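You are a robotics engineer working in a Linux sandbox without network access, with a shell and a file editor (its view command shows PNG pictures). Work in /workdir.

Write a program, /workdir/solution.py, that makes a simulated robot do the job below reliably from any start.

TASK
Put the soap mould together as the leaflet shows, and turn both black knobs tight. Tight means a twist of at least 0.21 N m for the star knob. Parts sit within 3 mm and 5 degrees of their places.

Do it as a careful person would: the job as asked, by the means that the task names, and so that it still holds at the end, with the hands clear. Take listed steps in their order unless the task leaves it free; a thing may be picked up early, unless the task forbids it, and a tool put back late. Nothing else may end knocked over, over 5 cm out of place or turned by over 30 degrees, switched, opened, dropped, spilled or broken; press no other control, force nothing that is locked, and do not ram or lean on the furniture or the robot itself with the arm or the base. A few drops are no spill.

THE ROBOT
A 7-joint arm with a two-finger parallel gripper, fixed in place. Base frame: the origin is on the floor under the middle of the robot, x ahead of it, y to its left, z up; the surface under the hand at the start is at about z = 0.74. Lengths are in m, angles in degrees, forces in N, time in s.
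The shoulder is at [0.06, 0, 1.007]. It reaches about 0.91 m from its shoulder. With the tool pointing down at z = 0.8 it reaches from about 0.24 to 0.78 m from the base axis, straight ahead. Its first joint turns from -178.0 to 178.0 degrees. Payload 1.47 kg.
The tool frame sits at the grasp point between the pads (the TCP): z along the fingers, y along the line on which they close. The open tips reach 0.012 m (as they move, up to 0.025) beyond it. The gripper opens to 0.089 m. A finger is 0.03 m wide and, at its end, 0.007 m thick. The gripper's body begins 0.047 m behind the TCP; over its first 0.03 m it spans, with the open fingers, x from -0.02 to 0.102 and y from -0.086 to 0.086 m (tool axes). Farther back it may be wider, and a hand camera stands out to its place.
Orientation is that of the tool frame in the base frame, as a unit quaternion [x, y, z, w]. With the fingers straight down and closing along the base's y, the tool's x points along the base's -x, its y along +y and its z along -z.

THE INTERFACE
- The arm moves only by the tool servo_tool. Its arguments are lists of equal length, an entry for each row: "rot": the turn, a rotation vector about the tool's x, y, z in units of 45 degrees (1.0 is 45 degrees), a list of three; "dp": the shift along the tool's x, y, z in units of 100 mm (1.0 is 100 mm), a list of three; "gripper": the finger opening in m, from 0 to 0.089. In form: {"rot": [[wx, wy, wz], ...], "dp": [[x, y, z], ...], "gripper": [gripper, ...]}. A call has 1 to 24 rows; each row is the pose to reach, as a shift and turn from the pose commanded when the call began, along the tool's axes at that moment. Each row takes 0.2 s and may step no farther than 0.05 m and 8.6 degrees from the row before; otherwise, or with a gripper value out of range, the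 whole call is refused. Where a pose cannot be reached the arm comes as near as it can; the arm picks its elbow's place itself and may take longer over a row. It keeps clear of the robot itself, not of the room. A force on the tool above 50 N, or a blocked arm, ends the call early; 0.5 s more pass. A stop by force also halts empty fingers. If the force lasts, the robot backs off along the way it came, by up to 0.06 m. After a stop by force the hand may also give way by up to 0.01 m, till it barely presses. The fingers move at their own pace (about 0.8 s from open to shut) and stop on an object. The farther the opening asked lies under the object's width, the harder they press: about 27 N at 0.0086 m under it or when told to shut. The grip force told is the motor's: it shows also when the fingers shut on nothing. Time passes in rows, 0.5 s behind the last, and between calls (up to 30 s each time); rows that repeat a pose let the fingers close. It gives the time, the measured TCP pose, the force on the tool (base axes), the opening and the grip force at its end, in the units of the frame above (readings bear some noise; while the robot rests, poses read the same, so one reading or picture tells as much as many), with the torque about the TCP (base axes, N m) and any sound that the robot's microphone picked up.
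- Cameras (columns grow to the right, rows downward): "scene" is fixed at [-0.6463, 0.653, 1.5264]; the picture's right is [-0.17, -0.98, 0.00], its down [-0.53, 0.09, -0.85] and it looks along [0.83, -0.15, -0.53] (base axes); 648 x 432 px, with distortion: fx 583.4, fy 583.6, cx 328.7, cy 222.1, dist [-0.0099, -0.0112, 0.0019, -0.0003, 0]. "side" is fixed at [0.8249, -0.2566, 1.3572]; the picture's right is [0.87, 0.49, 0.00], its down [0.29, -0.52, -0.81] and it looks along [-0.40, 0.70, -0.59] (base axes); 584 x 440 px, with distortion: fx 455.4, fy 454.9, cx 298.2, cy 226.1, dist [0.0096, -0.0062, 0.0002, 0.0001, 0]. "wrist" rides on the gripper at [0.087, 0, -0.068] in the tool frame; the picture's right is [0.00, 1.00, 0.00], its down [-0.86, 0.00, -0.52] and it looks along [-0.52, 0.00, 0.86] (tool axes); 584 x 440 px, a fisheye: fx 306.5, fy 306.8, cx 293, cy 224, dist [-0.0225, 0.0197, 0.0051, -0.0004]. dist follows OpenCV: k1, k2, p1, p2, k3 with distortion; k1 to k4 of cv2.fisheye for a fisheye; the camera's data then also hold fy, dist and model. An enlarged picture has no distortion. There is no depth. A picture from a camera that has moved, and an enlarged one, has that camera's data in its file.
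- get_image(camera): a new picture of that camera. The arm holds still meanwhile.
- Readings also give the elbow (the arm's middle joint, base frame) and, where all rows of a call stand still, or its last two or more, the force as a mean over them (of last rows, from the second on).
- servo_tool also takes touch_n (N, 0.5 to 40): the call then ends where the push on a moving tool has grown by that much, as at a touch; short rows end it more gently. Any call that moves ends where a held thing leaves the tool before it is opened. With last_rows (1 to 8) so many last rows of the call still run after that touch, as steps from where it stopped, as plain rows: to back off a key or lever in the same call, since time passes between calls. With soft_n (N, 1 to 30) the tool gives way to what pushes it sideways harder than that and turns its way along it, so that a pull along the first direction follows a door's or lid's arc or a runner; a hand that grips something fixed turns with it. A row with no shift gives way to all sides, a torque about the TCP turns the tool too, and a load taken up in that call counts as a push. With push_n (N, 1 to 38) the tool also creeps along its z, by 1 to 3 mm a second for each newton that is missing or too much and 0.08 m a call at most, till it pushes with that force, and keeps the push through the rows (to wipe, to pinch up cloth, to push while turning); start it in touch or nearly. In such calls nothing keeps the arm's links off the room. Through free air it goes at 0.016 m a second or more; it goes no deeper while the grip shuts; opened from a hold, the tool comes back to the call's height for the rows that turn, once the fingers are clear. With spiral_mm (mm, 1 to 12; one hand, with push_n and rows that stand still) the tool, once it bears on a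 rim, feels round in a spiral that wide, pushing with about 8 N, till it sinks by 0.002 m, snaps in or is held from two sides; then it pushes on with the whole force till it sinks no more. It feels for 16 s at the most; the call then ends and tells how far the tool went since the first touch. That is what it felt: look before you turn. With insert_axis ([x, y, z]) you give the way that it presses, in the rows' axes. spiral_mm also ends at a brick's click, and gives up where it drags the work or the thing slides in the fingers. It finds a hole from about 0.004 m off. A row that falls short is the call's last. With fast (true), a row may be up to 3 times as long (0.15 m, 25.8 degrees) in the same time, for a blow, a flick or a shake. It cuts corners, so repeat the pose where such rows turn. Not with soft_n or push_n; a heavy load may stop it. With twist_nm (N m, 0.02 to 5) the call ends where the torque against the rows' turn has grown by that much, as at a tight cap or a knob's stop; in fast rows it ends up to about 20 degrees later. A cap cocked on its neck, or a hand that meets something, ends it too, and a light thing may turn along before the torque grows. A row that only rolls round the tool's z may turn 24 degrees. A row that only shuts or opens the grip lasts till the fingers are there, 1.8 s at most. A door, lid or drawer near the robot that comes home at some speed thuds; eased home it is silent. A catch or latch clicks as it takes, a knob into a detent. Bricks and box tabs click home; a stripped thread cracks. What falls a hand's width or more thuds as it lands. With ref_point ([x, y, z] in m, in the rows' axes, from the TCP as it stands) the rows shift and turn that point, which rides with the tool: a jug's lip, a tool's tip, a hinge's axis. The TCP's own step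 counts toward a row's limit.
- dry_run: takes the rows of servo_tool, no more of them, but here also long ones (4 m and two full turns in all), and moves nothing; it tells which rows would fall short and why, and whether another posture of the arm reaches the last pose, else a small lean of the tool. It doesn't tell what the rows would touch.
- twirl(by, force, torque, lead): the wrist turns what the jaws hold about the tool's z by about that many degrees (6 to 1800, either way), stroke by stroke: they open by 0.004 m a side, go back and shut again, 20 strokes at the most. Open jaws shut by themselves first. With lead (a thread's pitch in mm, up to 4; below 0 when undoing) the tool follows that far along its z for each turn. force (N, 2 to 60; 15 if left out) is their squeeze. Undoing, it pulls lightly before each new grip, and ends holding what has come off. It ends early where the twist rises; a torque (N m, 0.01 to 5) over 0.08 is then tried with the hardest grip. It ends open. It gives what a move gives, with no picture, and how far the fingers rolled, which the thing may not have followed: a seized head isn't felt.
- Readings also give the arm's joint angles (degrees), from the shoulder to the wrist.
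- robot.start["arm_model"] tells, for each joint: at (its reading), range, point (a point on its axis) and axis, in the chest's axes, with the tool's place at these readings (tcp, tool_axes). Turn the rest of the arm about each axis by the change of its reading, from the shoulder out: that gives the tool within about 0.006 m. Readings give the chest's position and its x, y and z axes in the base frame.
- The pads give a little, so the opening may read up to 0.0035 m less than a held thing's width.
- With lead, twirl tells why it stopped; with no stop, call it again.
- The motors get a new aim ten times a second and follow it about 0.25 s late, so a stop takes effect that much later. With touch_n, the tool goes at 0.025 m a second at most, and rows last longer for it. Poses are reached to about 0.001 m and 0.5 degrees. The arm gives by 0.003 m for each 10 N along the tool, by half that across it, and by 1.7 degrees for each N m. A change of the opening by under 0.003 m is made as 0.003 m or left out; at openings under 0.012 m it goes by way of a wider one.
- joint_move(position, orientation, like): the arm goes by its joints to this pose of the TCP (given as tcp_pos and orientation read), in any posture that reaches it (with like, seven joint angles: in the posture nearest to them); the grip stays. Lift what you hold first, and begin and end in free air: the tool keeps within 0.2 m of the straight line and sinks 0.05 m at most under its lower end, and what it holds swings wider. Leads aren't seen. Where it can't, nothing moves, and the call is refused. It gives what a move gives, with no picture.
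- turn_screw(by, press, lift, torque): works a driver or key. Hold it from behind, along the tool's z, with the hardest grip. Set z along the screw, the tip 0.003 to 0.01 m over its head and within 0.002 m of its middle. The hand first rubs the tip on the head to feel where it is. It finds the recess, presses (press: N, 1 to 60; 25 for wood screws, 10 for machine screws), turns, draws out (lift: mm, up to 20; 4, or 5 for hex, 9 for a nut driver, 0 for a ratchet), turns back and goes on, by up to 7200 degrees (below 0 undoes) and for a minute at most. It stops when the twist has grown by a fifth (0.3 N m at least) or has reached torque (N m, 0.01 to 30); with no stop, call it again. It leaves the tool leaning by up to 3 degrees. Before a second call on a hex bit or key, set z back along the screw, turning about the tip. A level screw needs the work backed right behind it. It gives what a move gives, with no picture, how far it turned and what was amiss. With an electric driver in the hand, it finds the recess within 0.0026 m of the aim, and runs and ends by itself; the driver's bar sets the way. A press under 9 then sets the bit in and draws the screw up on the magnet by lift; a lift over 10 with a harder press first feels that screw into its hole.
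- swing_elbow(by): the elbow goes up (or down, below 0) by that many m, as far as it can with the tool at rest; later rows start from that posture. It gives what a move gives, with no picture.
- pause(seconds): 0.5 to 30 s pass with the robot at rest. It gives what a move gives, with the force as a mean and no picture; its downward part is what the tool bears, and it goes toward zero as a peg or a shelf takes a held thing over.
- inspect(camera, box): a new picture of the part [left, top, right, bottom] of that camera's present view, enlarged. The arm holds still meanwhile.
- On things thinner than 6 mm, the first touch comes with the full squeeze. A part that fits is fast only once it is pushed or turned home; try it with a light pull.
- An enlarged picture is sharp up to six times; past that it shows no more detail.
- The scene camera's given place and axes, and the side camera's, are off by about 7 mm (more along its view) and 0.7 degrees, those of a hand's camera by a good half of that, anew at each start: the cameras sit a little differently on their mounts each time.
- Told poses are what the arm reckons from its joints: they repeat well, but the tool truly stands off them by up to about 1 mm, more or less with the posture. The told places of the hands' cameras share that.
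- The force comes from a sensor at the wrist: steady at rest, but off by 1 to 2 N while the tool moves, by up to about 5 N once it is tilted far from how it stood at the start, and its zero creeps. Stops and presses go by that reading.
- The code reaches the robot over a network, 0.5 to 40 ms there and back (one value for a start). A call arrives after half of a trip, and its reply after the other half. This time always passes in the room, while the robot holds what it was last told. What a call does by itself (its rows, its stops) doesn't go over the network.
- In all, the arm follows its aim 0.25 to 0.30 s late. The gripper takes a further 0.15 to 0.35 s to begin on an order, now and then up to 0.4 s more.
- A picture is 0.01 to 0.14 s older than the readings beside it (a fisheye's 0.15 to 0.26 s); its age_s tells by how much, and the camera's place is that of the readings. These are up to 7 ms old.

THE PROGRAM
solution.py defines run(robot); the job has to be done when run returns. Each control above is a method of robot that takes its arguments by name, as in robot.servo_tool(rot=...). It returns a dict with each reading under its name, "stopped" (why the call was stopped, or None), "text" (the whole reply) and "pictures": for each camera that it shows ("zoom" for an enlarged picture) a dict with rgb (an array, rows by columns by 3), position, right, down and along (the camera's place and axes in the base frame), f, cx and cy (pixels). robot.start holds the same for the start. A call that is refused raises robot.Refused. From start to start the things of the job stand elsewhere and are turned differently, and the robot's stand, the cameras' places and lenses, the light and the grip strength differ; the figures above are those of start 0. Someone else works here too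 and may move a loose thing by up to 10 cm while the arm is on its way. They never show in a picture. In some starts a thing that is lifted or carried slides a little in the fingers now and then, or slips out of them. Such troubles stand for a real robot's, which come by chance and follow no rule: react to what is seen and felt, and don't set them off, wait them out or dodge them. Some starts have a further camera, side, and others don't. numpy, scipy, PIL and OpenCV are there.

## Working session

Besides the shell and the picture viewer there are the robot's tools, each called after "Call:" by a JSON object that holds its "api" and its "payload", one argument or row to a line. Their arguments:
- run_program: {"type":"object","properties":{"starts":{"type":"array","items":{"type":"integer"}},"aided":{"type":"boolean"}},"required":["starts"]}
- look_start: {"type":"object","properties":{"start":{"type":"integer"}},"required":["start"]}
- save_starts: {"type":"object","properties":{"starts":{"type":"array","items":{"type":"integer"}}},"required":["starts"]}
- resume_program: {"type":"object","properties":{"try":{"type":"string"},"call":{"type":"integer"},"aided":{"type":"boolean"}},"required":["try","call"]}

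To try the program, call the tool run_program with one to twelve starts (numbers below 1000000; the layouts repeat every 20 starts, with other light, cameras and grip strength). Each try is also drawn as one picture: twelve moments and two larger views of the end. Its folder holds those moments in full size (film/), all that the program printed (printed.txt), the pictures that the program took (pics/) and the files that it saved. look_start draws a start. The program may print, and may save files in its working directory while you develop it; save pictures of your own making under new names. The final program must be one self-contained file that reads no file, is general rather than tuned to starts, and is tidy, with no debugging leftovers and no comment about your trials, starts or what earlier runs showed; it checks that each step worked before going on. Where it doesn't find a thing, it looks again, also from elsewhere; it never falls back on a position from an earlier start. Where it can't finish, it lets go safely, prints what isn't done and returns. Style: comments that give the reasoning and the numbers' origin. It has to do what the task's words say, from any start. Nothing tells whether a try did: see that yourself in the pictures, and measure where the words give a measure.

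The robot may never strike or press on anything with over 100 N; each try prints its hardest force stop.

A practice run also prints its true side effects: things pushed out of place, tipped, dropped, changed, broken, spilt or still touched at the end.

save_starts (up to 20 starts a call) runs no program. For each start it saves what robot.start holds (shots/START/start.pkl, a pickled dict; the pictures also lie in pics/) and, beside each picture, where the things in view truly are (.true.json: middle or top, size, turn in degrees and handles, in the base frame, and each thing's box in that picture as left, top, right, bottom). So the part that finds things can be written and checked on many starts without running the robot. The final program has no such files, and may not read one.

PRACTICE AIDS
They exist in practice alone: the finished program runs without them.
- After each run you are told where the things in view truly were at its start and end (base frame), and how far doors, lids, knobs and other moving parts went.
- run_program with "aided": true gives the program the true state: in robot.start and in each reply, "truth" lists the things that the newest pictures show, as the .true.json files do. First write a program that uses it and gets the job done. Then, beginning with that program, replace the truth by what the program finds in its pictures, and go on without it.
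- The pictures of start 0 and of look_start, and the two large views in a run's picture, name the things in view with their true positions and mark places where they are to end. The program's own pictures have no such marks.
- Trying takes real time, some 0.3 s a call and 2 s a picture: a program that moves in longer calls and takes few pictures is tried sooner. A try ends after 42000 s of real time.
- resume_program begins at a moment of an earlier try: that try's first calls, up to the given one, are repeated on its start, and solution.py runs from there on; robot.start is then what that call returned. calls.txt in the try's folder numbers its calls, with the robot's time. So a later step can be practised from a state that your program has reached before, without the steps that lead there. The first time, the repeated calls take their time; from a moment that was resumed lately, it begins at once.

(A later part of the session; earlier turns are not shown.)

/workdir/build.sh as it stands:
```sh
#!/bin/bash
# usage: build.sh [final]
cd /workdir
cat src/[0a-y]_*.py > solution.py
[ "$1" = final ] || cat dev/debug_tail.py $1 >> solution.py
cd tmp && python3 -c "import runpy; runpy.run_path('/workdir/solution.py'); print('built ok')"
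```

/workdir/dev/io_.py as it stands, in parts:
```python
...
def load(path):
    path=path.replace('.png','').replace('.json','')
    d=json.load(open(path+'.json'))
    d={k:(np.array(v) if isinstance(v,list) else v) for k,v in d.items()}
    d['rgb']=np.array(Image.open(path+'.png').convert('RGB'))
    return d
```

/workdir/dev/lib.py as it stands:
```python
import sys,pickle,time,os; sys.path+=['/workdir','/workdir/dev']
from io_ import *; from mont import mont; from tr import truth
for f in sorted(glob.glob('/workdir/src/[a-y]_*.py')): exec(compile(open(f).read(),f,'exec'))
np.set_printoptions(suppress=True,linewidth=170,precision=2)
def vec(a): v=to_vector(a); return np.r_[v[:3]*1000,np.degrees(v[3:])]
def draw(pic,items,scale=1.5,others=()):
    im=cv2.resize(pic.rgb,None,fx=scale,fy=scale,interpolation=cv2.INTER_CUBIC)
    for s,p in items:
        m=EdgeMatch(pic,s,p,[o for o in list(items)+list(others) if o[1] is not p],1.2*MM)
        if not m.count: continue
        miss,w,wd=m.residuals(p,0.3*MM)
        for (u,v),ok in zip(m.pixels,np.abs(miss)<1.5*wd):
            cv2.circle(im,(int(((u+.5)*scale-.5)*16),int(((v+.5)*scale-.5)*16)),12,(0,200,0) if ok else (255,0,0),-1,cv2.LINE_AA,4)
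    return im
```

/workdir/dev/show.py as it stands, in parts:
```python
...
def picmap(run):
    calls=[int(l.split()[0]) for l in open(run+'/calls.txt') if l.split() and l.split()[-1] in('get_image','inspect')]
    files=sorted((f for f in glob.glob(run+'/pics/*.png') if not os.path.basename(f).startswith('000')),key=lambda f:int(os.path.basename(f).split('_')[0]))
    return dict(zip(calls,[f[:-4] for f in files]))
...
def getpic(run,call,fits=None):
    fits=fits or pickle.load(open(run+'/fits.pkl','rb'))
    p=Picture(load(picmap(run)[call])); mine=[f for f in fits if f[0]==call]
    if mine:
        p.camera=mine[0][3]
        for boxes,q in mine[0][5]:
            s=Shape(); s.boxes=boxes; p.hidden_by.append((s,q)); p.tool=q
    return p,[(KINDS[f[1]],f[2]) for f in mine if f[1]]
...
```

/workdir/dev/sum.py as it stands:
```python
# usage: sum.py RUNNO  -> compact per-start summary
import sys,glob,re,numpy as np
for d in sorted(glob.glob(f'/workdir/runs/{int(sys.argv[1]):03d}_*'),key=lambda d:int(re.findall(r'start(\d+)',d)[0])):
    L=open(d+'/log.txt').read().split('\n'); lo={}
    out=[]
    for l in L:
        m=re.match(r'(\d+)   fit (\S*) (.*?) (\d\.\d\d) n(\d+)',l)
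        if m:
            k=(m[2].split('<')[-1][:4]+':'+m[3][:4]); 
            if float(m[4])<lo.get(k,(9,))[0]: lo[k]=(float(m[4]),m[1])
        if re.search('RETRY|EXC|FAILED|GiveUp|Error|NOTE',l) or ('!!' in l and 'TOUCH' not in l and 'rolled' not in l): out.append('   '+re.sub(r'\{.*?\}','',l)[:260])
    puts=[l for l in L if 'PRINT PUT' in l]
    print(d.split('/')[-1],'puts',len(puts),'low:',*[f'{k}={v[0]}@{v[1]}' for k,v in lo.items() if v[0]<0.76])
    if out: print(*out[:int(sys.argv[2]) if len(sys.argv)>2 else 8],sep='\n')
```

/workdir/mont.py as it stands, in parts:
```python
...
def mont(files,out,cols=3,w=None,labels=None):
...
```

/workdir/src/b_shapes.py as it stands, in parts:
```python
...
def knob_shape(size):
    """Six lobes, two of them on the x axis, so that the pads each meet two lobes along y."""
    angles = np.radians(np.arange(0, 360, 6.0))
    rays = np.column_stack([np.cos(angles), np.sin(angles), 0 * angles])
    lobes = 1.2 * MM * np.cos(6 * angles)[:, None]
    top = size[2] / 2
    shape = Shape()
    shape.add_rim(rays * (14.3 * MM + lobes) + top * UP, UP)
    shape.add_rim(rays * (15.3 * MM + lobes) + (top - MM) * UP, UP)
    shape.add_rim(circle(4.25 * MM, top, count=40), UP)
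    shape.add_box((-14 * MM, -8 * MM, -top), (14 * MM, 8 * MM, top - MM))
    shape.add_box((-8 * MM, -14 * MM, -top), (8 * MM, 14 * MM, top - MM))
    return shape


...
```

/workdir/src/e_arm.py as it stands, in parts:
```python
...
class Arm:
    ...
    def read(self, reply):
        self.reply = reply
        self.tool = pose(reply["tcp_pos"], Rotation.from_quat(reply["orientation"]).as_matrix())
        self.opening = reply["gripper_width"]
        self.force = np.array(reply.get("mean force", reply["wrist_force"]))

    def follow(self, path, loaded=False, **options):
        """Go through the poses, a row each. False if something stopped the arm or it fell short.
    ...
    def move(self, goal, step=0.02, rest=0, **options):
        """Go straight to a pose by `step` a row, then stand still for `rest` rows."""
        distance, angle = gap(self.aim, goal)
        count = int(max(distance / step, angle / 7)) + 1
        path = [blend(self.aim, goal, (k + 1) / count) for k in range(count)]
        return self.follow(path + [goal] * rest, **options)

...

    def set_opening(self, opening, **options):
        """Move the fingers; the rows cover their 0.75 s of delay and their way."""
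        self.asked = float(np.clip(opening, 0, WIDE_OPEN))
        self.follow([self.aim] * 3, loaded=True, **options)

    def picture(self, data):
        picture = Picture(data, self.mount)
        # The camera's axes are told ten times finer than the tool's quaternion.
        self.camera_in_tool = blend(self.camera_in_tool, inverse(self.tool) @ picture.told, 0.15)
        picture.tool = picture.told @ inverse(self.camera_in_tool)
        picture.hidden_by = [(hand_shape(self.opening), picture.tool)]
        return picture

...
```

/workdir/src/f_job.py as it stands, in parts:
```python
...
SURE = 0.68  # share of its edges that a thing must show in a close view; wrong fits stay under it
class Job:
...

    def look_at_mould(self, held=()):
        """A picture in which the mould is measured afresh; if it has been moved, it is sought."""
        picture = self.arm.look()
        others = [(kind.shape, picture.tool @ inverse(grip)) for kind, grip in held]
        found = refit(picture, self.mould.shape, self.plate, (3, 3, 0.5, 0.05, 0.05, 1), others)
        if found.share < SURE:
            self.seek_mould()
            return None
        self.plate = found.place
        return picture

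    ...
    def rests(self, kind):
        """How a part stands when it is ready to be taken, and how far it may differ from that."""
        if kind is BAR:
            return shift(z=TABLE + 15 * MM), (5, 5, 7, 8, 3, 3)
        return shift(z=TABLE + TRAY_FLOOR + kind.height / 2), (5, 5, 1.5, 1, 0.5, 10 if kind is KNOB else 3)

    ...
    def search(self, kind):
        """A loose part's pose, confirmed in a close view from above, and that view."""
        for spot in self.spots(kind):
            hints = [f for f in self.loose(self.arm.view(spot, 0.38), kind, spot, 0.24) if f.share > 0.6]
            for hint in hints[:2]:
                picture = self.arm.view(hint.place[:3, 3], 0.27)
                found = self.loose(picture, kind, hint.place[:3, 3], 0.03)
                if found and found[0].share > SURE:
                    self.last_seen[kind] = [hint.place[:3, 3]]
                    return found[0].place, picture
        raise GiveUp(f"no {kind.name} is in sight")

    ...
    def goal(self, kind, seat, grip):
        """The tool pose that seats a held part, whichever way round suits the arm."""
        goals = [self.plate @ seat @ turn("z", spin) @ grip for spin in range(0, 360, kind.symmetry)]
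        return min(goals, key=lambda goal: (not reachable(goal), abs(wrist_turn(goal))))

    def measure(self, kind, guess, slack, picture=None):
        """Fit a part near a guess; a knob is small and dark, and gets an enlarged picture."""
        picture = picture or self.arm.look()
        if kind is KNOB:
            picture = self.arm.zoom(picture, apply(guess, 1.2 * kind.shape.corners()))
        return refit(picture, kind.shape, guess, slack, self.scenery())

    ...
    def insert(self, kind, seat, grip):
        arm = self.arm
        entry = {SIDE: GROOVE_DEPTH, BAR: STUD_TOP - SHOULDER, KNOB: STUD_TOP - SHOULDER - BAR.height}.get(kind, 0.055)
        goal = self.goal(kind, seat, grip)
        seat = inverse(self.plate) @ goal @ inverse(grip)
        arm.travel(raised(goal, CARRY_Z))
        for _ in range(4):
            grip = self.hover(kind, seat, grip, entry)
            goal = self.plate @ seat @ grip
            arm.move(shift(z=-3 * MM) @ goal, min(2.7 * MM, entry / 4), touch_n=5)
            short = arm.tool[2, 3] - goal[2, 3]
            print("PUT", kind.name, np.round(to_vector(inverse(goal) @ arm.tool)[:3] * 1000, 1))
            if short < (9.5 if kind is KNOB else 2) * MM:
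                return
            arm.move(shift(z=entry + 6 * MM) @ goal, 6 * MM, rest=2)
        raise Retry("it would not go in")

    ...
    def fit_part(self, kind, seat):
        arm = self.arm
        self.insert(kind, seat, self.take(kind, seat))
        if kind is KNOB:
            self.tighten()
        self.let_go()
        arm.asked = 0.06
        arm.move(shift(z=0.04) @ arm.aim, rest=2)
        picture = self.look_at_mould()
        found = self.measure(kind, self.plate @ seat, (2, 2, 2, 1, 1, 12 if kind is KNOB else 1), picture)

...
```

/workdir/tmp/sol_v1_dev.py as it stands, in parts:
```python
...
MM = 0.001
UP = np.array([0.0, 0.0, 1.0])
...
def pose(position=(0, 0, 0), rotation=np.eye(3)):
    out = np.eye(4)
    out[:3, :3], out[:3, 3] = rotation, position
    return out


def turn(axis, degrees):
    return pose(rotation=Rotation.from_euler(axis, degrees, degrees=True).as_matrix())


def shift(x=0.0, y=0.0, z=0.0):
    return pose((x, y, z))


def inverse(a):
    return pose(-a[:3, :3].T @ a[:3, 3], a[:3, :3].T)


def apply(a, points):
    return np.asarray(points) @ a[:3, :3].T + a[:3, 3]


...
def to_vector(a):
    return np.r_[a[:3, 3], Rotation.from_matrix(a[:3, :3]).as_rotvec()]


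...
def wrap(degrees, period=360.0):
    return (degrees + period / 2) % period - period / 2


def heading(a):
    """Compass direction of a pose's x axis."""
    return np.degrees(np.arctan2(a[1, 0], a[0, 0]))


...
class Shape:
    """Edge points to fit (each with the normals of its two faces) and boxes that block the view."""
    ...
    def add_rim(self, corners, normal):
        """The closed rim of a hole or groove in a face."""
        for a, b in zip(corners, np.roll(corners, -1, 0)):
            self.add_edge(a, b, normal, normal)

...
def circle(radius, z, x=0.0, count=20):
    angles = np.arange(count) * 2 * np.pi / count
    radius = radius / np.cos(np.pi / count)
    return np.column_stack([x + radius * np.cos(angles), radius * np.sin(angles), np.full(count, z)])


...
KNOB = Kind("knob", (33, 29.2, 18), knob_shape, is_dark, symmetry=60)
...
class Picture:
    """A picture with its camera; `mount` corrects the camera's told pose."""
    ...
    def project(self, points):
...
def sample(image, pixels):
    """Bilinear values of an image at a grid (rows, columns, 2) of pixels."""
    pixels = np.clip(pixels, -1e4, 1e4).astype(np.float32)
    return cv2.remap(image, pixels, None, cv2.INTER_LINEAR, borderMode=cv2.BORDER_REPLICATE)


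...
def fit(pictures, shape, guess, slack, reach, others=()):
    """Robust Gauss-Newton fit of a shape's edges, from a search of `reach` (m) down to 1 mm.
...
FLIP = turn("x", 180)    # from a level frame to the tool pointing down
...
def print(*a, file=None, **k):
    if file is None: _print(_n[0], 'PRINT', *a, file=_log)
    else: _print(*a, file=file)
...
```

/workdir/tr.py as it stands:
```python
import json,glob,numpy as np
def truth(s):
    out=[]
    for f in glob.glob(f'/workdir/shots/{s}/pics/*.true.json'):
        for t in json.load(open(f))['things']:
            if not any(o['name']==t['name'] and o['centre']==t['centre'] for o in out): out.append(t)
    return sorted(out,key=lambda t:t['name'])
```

View /workdir/runs/010_start3/film.png

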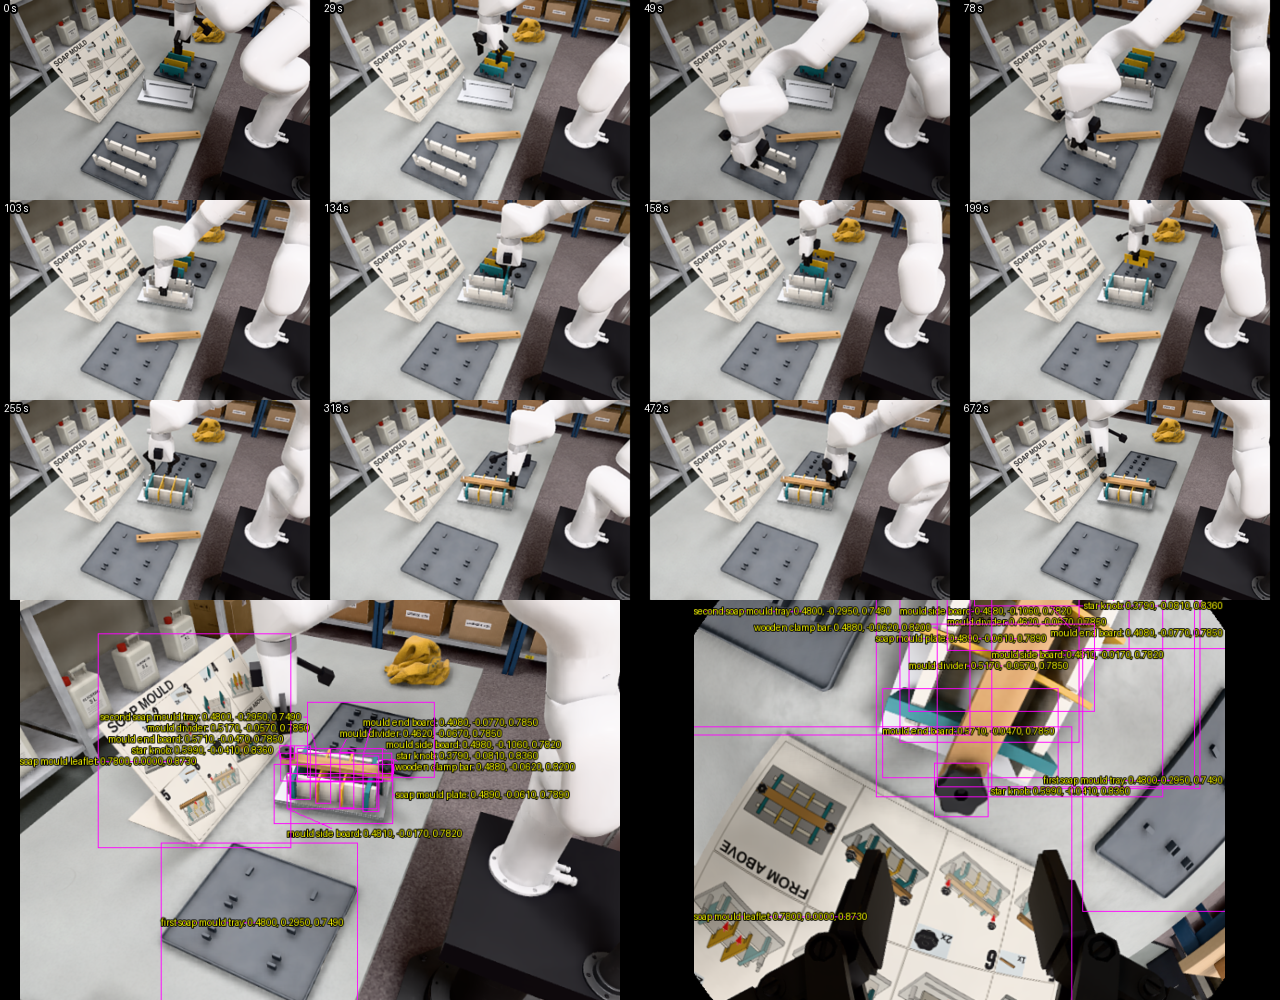

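```bash
cd /workdir && mkdir -p bak && cp -r src bak/src_v1; cat > dev/l.sh <<'EOF'
#!/bin/bash
# l.sh RUN START from to
awk -v a=$3 -v b=$4 '$1>=a && $1<=b' /workdir/runs/$(printf %03d $1)_*start$2/log.txt | sed "s/servo //; s/{'touch_n': \([0-9]*\)}/T\1/; s/-0\.0/0/g; s/\.0\b//g" | cut -c1-${5:-170}
EOF
chmod +x dev/l.sh; dev/l.sh 10 2 166 168; dev/l.sh 10 2 180 223 | grep -v 'M hover'; dev/l.sh 10 3 45 61
```

```text
166   TRUE wooden clamp bar [351 515 820] 136 0
166   fit look_at_mould mould 0.58 n432 d [-0.2 -0.2 0 0 0 0.2] @ [351.9 514.6 757.4] 136.2
167 M seek_mould<look_at_mould 17  t280 [316.4 452.9 1030.1] F [0.2 -0.3 -0.6] Tz0 w88.8 g0 j7:-7 
168   find seek_mould<look_at_mould mould 0.56 n644[351.7 515.2 757.4]136/0
180 M search<take 24  t305 [86.3 569.7 1051.2] F [0.6 0 -0.8] Tz0.03 w88.8 g0 j7:3 
181 M search<take 3  t306 [86.6 569.6 1051] F [0.4 -0.1 -1] Tz0.01 w88.8 g0 j7:3 
182   find loose<search knob 0.53 n160[84.1 658.8 754]55/0 0.52 n160[30.5 428 754]52/0 0.52 n160[174.6 745 753.9]42/0
183 M search<take 14  t310 [292 409.6 1051.4] F [0.3 -0.5 -0.5] Tz0.01 w88.8 g0 j7:-17 
184   find loose<search knob 0.69 n52[434.7 245 754]34/0 0.58 n160[553.6 264.2 753.9]55/0 0.57 n160[94.7 649.5 753.8]49/0
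185 M search<take 14  t313 [379.5 208.1 935.4] F [-0.1 -0.5 -0.6] Tz0 w88.8 g0 j7:-20 
186   find loose<search knob 0.66 n160[433.4 242.3 754]38/0 0.30 n160[403.9 216.9 754.1]12/0
187 M search<take 13  t317 [600.6 197.2 1052] F [-0.2 -0.3 -0.2] Tz0 w88.8 g0 j7:1 
188   find loose<search knob 0.79 n160[500.8 168.1 753.9]46/0 0.65 n160[433.4 240 753.9]47/0 0.61 n148[491.4 329.6 754]37/0
189 M search<take 10  t319 [438.6 144.4 935.4] F [-0.8 -0.5 -0.3] Tz0.02 w88.8 g0 j7:-16 
190   find loose<search knob 0.64 n160[502.1 169 754]45/0 0.23 n160[469.9 145.1 754]15/0
191 M search<take 8  t322 [376.8 204.2 935] F [-0.2 -0.2 -0.3] Tz0.03 w88.8 g0 j7:-20 
192   find loose<search knob 0.70 n160[433.1 242.3 754]41/0 0.30 n160[405.9 232.8 754]42/0 0.15 n160[433.1 211.3 754]53/0
193 M take 11  t325 [433.2 242.7 818.7] F [0.5 -0.1 -0.9] Tz0 w52.8 g0 j7:-1 
195   fit measure<take knob 0.94 n160 d [-0.2 -1.6 0.9 0 0 2] @ [434 240.9 754.9] 42.8
196 M take 3  t326 [434.3 241.7 802.6] F [0.4 -0.2 -0.6] Tz0.01 w40.8 g0 j7:-1 
197 M take 8 T5 t328 [434.2 241.1 774.3] F [-0.1 -0.3 -0.7] Tz01 w40.8 g0 j7:2 
198 M take 3  t330 [434.2 241.1 774.3] F [0 -0.1 -0.4] Tz01 w31.9 g28 j7:2 
199 M take 7  t332 [434.1 240.9 799.4] F [-0.2 -0.1 -0.7] Tz0 w31.9 g28 j7:-1 
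201   fit measure<held knob 0.89 n148 d [0.9 -0.5 1.5 0 -1.8 0] @ [435.3 241 781] 43
202 M insert 16  t336 [431.8 437.3 924.3] F [-0.1 -0.2 -0.8] Tz01 w31.9 g28 j7:-12 
203   fit look_at_mould<hover mould 0.82 n170 d [-0.1 1.2 0 0 0 0.1] @ [350.8 514.3 757.9] 136.1
204   fit measure<held knob 0.75 n148 d [-1 0 -0.7 0 1.3 0] @ [431.8 436.2 905.4] 75.8
206   fit look_at_mould<hover mould 0.85 n129 d [-0.3 -0.4 0.2 0 0 -0.2] @ [351.3 514.4 758.1] 136
207   fit measure<held knob 0.83 n149 d [-1.6 0 -1.3 0 2.1 -0.1] @ [430.9 435.1 853.7] 75.8
209   fit look_at_mould<hover mould 0.80 n136 d [0.3 0.1 0 0 0 0.1] @ [351 514.5 758.1] 136
210   fit measure<held knob 0.83 n149 d [0.7 0.1 0.5 0 -1.2 0] @ [432.1 437.4 855.6] 75.8
212 M insert 7 T5 t343 [431.7 437.4 866.2] F [0.1 -1.1 -0.2] Tz0 w31.9 g28 j7:-11 !! stopped in row 5: TOUCH
212 PRINT PUT knob [-0.2  0.3 -9.9]
213 M insert 4  t344 [430.7 438.1 875.1] F [0 -0.3 -1] Tz01 w31.9 g28 j7:-11 
214   fit look_at_mould<hover mould 0.86 n131 d [0.1 -0.1 0.1 0 0 0] @ [351 514.7 758.2] 136
215   fit measure<held knob 0.84 n149 d [-1.2 0 -1 0 1.9 -0.1] @ [430.5 436 854.1] 75.8
217   fit look_at_mould<hover mould 0.91 n137 d [0.1 0.5 0 0 0 0] @ [350.6 514.3 758.3] 136
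218   fit measure<held knob 0.85 n148 d [0.9 0.1 0.8 0 -1.6 0] @ [431.1 437.8 856.6] 75.8
220   fit look_at_mould<hover mould 0.95 n131 d [-0.3 -0.3 0 0 0 0.1] @ [351 514.3 758.2] 136.1
221   fit measure<held knob 0.82 n148 d [0.4 0.1 0.3 0 -0.4 0] @ [431 436.7 855.6] 75.8
223 M insert 7 T5 t349 [431.9 436.7 863.8] F [1.1 -0.4 -4] Tz01 w31.9 g28 j7:-12 !! stopped in row 5: TOUCH
223 PRINT PUT knob [-0.7  0.4 -7.5]
45 M take 3  t82 [485.5 299.8 807.8] F [0.1 -0.1 0.2] Tz0.05 w10.1 g24 j7:44 
46 M take 7  t84 [485.5 300 832.9] F [0.2 -0.2 -1] Tz01 w10.1 g24 j7:43 
47   fit measure<held side board 0.95 n192 d [-0.5 -0.1 0.4 0 -0.1 -0.3] @ [480.2 299.8 800.4] -0.6
48 M insert 16  t88 [486.1 -16.7 925.5] F [0.1 -0.3 -1.1] Tz0 w10.1 g24 j7:-13 
49   fit look_at_mould<hover mould 0.81 n353 d [-0.4 0 0.5 0 0 -0.1] @ [488.9 -61.7 757.3] 9.9
49   fit measure<held side board 0.72 n189 d [-0.1 0 0 0 0 0] @ [480.5 -17.8 892.8] 9.7
50 M hover<insert 11  t91 [485.9 -16.4 826.3] F [0.3 0 -1.1] Tz0 w10.1 g24 j7:-12 
51   fit look_at_mould<hover mould 0.96 n194 d [0.2 -0.2 0.4 0 0 0] @ [489.1 -61.8 757.7] 10
51   fit measure<held side board 0.88 n192 d [0 0 0 0 0.1 0] @ [480.4 -17.5 793.5] 9.8
52 M hover<insert 2  t92 [486.5 -16.2 824.2] F [0.4 -0.1 -0.9] Tz0 w10.1 g24 j7:-12 
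53 M insert 9 T5 t94 [486.6 -16.2 819.6] F [0.4 0 -1.1] Tz0 w10.1 g24 j7:-12 !! stopped in row 6: TOUCH
53 PRINT PUT side board [-0.1 -0.2 -4.8]
54 M insert 4  t96 [486.5 -16.4 826.4] F [0.2 0 -1.1] Tz0 w10.1 g24 j7:-11 
55   fit look_at_mould<hover mould 0.96 n206 d [0.1 0.1 0 0 0 0] @ [489.1 -61.8 757.7] 10
55   fit measure<held side board 0.96 n192 d [0.1 0 0.1 0 0 0] @ [481 -18 793.8] 10.3
56 M hover<insert 2  t97 [487 -16.3 823.5] F [0.2 0 -1] Tz0 w10.1 g24 j7:-12 
57 M insert 8 T5 t98 [486.9 -16.3 819.2] F [0.2 0.1 -1.1] Tz0 w10.1 g24 j7:-12 !! stopped in row 5: TOUCH
57 PRINT PUT side board [ 0.1  0.  -4.5]
58 M insert 4  t99 [486.4 -16.3 827.3] F [0.2 -0.1 -1.1] Tz01 w10.1 g24 j7:-12 
59   fit look_at_mould<hover mould 0.97 n207 d [0.1 0.2 0 0 0 0] @ [489.2 -61.6 757.7] 10
59   fit measure<held side board 0.91 n194 d [0 0 0 0.1 0 -0.1] @ [481.2 -17.4 794.6] 10.1
60 M hover<insert 2  t100 [486.8 -16.9 823.8] F [0.4 -0.5 -1.1] Tz0 w10.1 g24 j7:-12 
61 M insert 9 T5 t103 [486.8 -16 814.8] F [0.2 -0.2 0.2] Tz0.01 w10.1 g24 j7:-12 !! stopped in row 9: TOUCH
61 PRINT PUT side board [-0.  -0.1 -0.1]
```

```bash
cd /workdir && cat > dev/t_knob.py <<'EOF'
from show import *
# radial profiles of the knob's top face, laid flat at the true top height
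ims=[]
for r in ('runs/010_start2','runs/010_start3','runs/009_start2'):
    F=pickle.load(open(r+'/fits.pkl','rb'))
    for c,n,P,cam,lens,_ in F:
        if n=='knob' and lens!='fisheye' and (abs(P[2,3]-.754)<.002 or abs(P[2,3]-.836)<.002):
            p,_=getpic(r,c,F)
            z=.754 if P[2,3]<.8 else .8358
            eye=cam[:3,3]; top=apply(P,(0,0,.009)); top=eye+(top-eye)*(z+.009-eye[2])/(top[2]-eye[2])
            Q=pose(top)@turn('z',heading(P))
            a,rad=np.meshgrid(np.radians(np.arange(0,360,.5)),np.arange(19,2,-.1)*MM)
            im=sample(p.smooth,p.project(apply(Q,np.stack([rad*np.cos(a),rad*np.sin(a),0*a],-1))))
            im=np.clip(im*2.2,0,255).astype(np.uint8)
            for k in range(0,720,12):
                for rr in (14.3+1.2*np.cos(6*np.radians(k/2)),4.25): im[int(round((19-rr)*10)),k:k+2]=(255,0,0)
            print(r,c,np.round(P[2,3]*1000,1),round(np.linalg.norm(top-eye),3)); ims.append(im)
mont(ims[:10],'/workdir/tmp/m.png',2)
EOF
python3 dev/t_knob.py; python3 -c "
from tr import truth
print([t for t in truth(2) if 'knob' in t['name']][0])"
```

```text
runs/010_start2 195 754.9 0.145
runs/010_start2 232 837.1 0.183
runs/010_start2 239 754.9 0.145
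runs/010_start2 262 836.9 0.176
runs/010_start3 186 754.3 0.143
runs/010_start3 209 836.3 0.173
runs/010_start3 216 754.6 0.143
runs/010_start3 239 836.6 0.171
runs/009_start2 190 754.8 0.175
runs/009_start2 193 755.1 0.134
runs/009_start2 198 754.5 0.111
runs/009_start2 224 753.8 0.173
runs/009_start2 227 754.0 0.132
runs/009_start2 232 752.3 0.107
{'name': 'star knob', 'centre': [0.434, 0.241, 0.754], 'size': [0.032, 0.031, 0.018], 'yaw': -47.0, 'tilt': 0, 'foot_top_z': [0.745, 0.763], 'box': [206, 124, 238, 156]}
```

View /workdir/tmp/m.png

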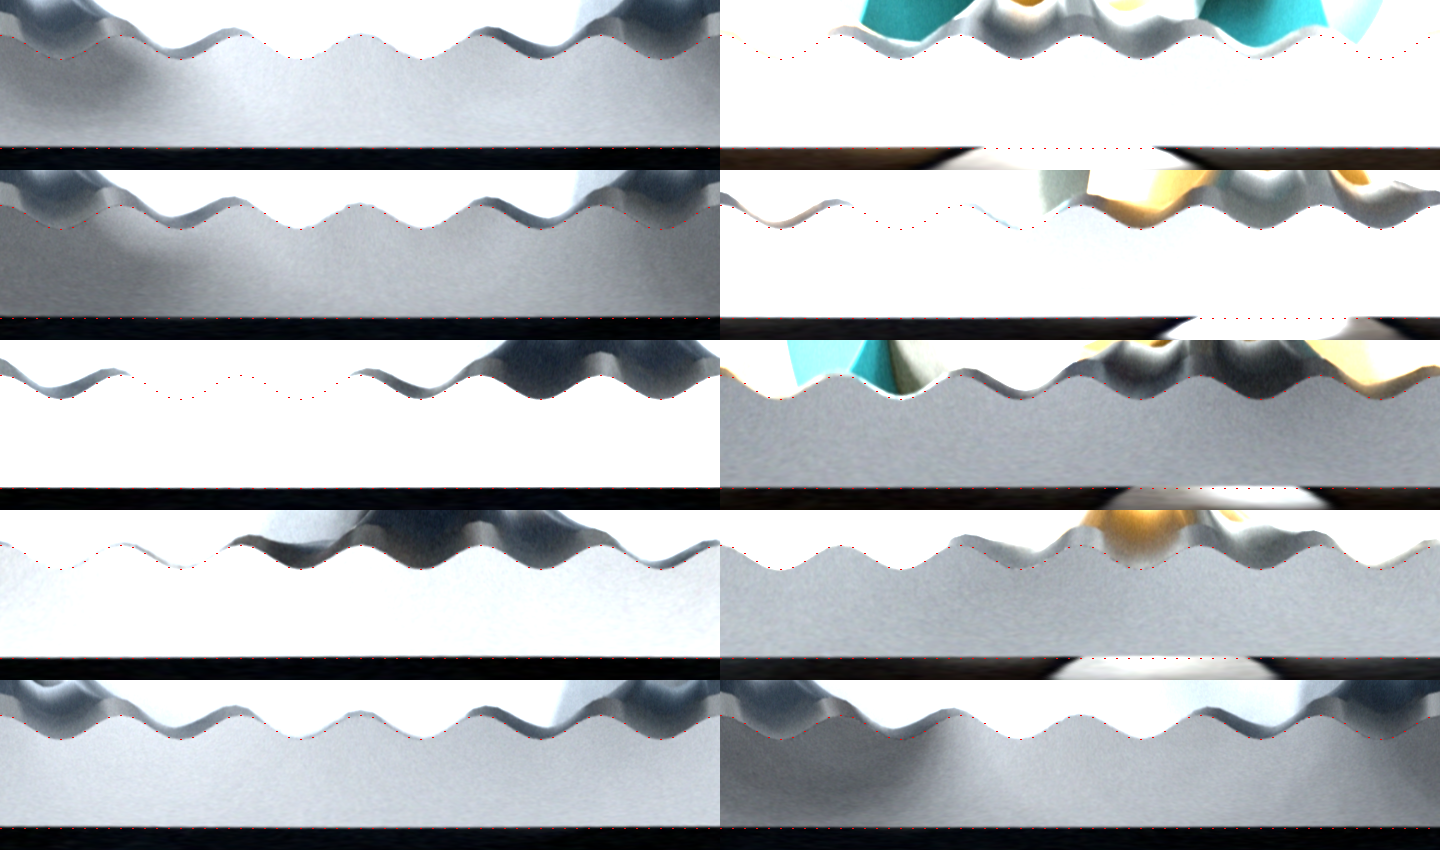

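```bash
cd /workdir && cat > dev/t_knob2.py <<'EOF'
from show import *
def mk(r,hole,second=None,step=6):
    a=np.radians(np.arange(0,360,step)); rays=np.column_stack([np.cos(a),np.sin(a),0*a]); lobes=1.2*MM*np.cos(6*a)[:,None]; top=.009
    s=Shape(); s.add_rim(rays*(r*MM+lobes)+top*UP,UP)
    if second: s.add_rim(rays*(second[0]*MM+lobes)+(top-second[1]*MM)*UP,UP)
    s.add_rim(circle(hole*MM,top,count=40),UP); s.boxes=KNOB.shape.boxes; return s
D=[]
for r in ('runs/010_start2','runs/010_start3'):
    F=pickle.load(open(r+'/fits.pkl','rb'))
    for c,n,P,cam,lens,_ in F:
        if n=='knob' and lens!='fisheye': D.append((r[-1],c,getpic(r,c,F)[0],P))
for args in ((14.3,4.25,(15.3,1)),(14.3,4.25),(14.35,4.3),(14.35,4.3,None,5)):
    s=mk(*args); z=[];sh=[];H=[]
    for r,c,p,P in D:
        rel=inverse(p.tool)@P
        if rel[2,3]>.04:
            f=fit([p],s,P,(3,3,3,.3,.3,3),3*MM); z.append(f.place[2,3]*1000-(754 if P[2,3]<.8 else 835.8)); 
        else:
            f=fit([p],s,P,(4,.7,4,.3,3,.5),3*MM); v=vec(inverse(p.tool)@f.place@turn('z',-round(wrap(heading(f.place)-heading(p.tool))/60)*60)@FLIP); H.append(f'{v[0]:.1f},{v[2]:.1f},{v[4]:.1f}')
        sh.append(f.share)
    print(args,'z',np.round(z,1),'share',np.round([min(sh),np.mean(sh)],2)); print('   ',*H)
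EOF
python3 dev/t_knob2.py
```

```text
(14.3, 4.25, (15.3, 1)) z [1.2 1.5 1.3 1.2 0.6 0.8 0.8 1.5] share [0.76 0.87]
    -0.2,19.2,0.3 -0.6,19.4,0.1 -1.2,19.9,-0.4 -0.8,19.6,-0.1 -1.3,20.1,-0.7 -0.9,19.8,-0.4 -0.8,19.7,-0.2 -0.1,19.7,0.1 -0.1,19.8,0.2 -0.2,19.8,0.3 0.4,19.2,-0.4 0.3,19.3,-0.4 0.2,19.2,-0.5 -0.2,19.7,-0.2 -0.3,19.6,-0.3 -0.4,19.5,-0.3
(14.3, 4.25) z [0.9 1.2 1.  0.9 0.1 0.3 0.4 0.8] share [0.9  0.97]
    -0.3,19.3,0.4 -0.5,19.4,0.4 -1.1,19.8,-0.2 -0.8,19.7,0.0 -1.2,20.1,-0.6 -0.9,19.8,-0.2 -0.7,19.6,-0.0 -0.2,19.8,0.2 -0.1,19.8,0.4 -0.1,19.8,0.5 0.4,19.3,-0.2 0.3,19.4,-0.3 0.2,19.3,-0.4 -0.2,19.7,-0.1 -0.4,19.7,-0.2 -0.4,19.6,-0.2
(14.35, 4.3) z [ 0.5  0.7  0.6  0.4 -0.3 -0.2 -0.   0.3] share [0.9  0.97]
    -0.5,19.6,0.5 -0.7,19.6,0.4 -1.4,20.1,-0.2 -1.1,19.9,0.1 -1.5,20.3,-0.5 -1.2,20.1,-0.2 -1.0,19.9,0.0 -0.5,20.1,0.3 -0.4,20.1,0.4 -0.5,20.2,0.4 0.2,19.4,-0.2 0.1,19.6,-0.3 0.1,19.4,-0.3 -0.4,19.9,-0.0 -0.5,19.8,-0.1 -0.5,19.8,-0.1
(14.35, 4.3, None, 5) z [ 0.5  0.6  0.6  0.4 -0.3 -0.3  0.   0.3] share [0.9  0.97]
    -0.6,19.7,0.4 -0.7,19.6,0.4 -1.3,20.1,-0.1 -1.1,20.0,0.1 -1.4,20.3,-0.5 -1.2,20.1,-0.2 -1.0,20.0,-0.0 -0.5,20.1,0.2 -0.4,20.1,0.4 -0.4,20.1,0.5 0.2,19.5,-0.2 0.1,19.6,-0.2 0.0,19.5,-0.3 -0.4,19.9,-0.0 -0.5,19.8,-0.1 -0.6,19.8,-0.1
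```

```bash
cd /workdir && cat >> dev/t_knob2.py <<'EOF'
print()
s=mk(14.35,4.3)
for r in ('runs/010_start2','runs/010_start3'):
    F=pickle.load(open(r+'/fits.pkl','rb')); pm=picmap(r)
    for c,n,P,cam,lens,_ in F:
        if n=='knob' and lens!='fisheye':
            p=getpic(r,c,F)[0]
            if (inverse(p.tool)@P)[2,3]>.04: continue
            w=Picture(load(pm[c-1])); 
            mount=[inverse(Picture(load(pm[f[0]])).told)@f[3] for f in F[-6:] if f[4]=='fisheye'][0]
            w.camera=w.told@mount; w.hidden_by=p.hidden_by
            f=fit([w],s,P,(4,.7,4,.3,3,.5),3*MM); g=fit([p],s,P,(4,.7,4,.3,3,.5),3*MM)
            print(c,p.focal[0],p.centre,p.size,vec(inverse(w.told)@p.told),round(f.share,2),(inverse(w.camera)@f.place)[:3,3]*1000,(inverse(w.camera)@g.place)[:3,3]*1000)
EOF
python3 dev/t_knob2.py | tail -16
```

```text
201 1287.8 [312.3  20.9] [584 584] [0. 0. 0. 0. 0. 0.] 0.76 [ -0.58  24.15 113.46] [ -0.44  24.27 113.44]
204 1266.6 [302.6  25.6] [584 584] [-0.1   0.02  0.01 -0.    0.    0.  ] 0.67 [ -0.47  24.26 113.85] [ -0.52  24.36 113.58]
207 1285.3 [303.1  17.1] [584 584] [ 0.    0.    0.    0.   -0.    0.01] 0.61 [ -0.41  24.9  115.8 ] [ -0.43  24.59 114.32]
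210 1307.1 [303.   10.4] [584 584] [-0.02 -0.08 -0.05 -0.    0.    0.  ] 0.7 [ -0.44  24.53 114.76] [ -0.46  24.39 113.97]
215 1296.8 [300.6  14.9] [584 584] [ 0.  0.  0.  0. -0.  0.] 0.76 [ -0.46  25.03 116.16] [ -0.44  24.66 114.55]
218 1316.4 [301.   4.] [584 584] [ 0.  0.  0. -0. -0. -0.] 0.77 [ -0.51  24.76 115.32] [ -0.43  24.52 114.16]
221 1296.8 [300.6  12.6] [584 584] [0. 0. 0. 0. 0. 0.] 0.74 [ -0.48  24.53 114.74] [ -0.44  24.44 113.91]
245 1298.1 [310.2  19. ] [584 584] [ 0.  0.  0. -0. -0.  0.] 0.81 [ -0.43  23.97 114.32] [ -0.34  23.92 113.76]
248 1276.5 [300.4  23.5] [584 584] [ 0.    0.    0.    0.   -0.    0.01] 0.73 [ -0.46  23.94 114.44] [ -0.35  23.9  113.7 ]
251 1287.8 [303.1  21.1] [584 584] [-0.   -0.05  0.09  0.    0.    0.  ] 0.78 [ -0.5   23.96 114.52] [ -0.36  23.86 113.87]
192 1046.6 [281.3   3.5] [584 584] [-0.05  0.07  0.04  0.   -0.   -0.  ] 0.94 [  0.63  30.84 111.1 ] [  0.64  30.98 111.12]
195 1037.5 [279.3   3.5] [584 584] [ 0.    0.    0.   -0.   -0.01 -0.  ] 0.93 [  0.56  30.93 111.34] [  0.68  30.92 111.16]
198 1037.5 [279.3   3.5] [584 584] [ 0.    0.    0.   -0.01  0.    0.  ] 0.9 [  0.61  30.84 111.13] [  0.67  30.9  111.04]
222 1044.9 [301.3   1.6] [584 584] [ 0.  0.  0.  0. -0. -0.] 0.97 [  0.62  31.28 111.56] [  0.68  31.33 111.57]
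225 1044.9 [297.1   0.2] [584 584] [ 0.    0.05 -0.09  0.01 -0.01  0.01] 0.92 [  0.66  31.32 111.74] [  0.67  31.35 111.42]
228 1044.9 [297.1   0.2] [584 584] [ 0.02  0.02 -0.22 -0.    0.    0.01] 0.9 [  0.63  31.26 111.6 ] [  0.7   31.34 111.33]
```

```bash
cd /workdir && python3 - <<'EOF'
p='src/b_shapes.py'; s=open(p).read()
s=s.replace('''    shape.add_rim(rays * (14.3 * MM + lobes) + top * UP, UP)
    shape.add_rim(rays * (15.3 * MM + lobes) + (top - MM) * UP, UP)
    shape.add_rim(circle(4.25 * MM, top, count=40), UP)
''','''    shape.add_rim(rays * (14.35 * MM + lobes) + top * UP, UP)
    shape.add_rim(circle(4.3 * MM, top, count=40), UP)
''')
open(p,'w').write(s)
p='src/f_job.py'; s=open(p).read()
s=s.replace('''    def look_at_mould(self, held=()):''','''    def look_at_mould(self, held=(), others=()):''')
s=s.replace('''others = [(kind.shape, picture.tool @ inverse(grip)) for kind, grip in held]''','''others = [(kind.shape, picture.tool @ inverse(grip)) for kind, grip in held] + list(others)''')
s=s.replace('''        picture = self.look_at_mould()
''','''        picture = self.look_at_mould(others=[(kind.shape, self.plate @ seat)])
''')
s=s.replace('''                if found and found[0].share > SURE:
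                    self.last_seen''','''                if found and kind is KNOB:
                    found = [self.measure(kind, found[0].place, self.rests(kind)[1], picture)]
                if found and found[0].share > SURE:
                    self.last_seen''')
s=s.replace('''            arm.move(shift(z=-3 * MM) @ goal, min(2.7 * MM, entry / 4), touch_n=5)
            short = arm.tool[2, 3] - goal[2, 3]
            print("PUT", kind.name, np.round(to_vector(inverse(goal) @ arm.tool)[:3] * 1000, 1))
            if short < (9.5 if kind is KNOB else 2) * MM:
                return
''','''            for press in (0, 2.5 * MM, 5 * MM):
                if press:
                    arm.wiggle(press)
                arm.move(shift(z=-3 * MM) @ goal, min(2.7 * MM, entry / 4), loaded=True, touch_n=5 + 1000 * press)
                print("PUT", kind.name, np.round(to_vector(inverse(goal) @ arm.tool)[:3] * 1000, 1))
                if arm.tool[2, 3] - goal[2, 3] < (9.5 if kind is KNOB else 2) * MM:
                    return
''')
open(p,'w').write(s)
p='src/e_arm.py'; s=open(p).read()
s=s.replace('''    def set_opening(''','''    def wiggle(self, press):
        """Aim `press` (m) lower, 2.5 N for each mm, and circle by up to 2 mm so that a caught edge slips in."""
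        low = shift(z=self.tool[2, 3] - self.aim[2, 3] - press) @ self.aim
        path = [shift(radius * np.cos(k), radius * np.sin(k)) @ low @ turn("z", 0.5 * np.sin(1.7 * k))
                for k, radius in enumerate(np.linspace(MM, 2 * MM, 14))]
        self.follow(path + [low], loaded=True)

    def set_opening(''')
open(p,'w').write(s)
EOF
./build.sh
```

```text
built ok
```

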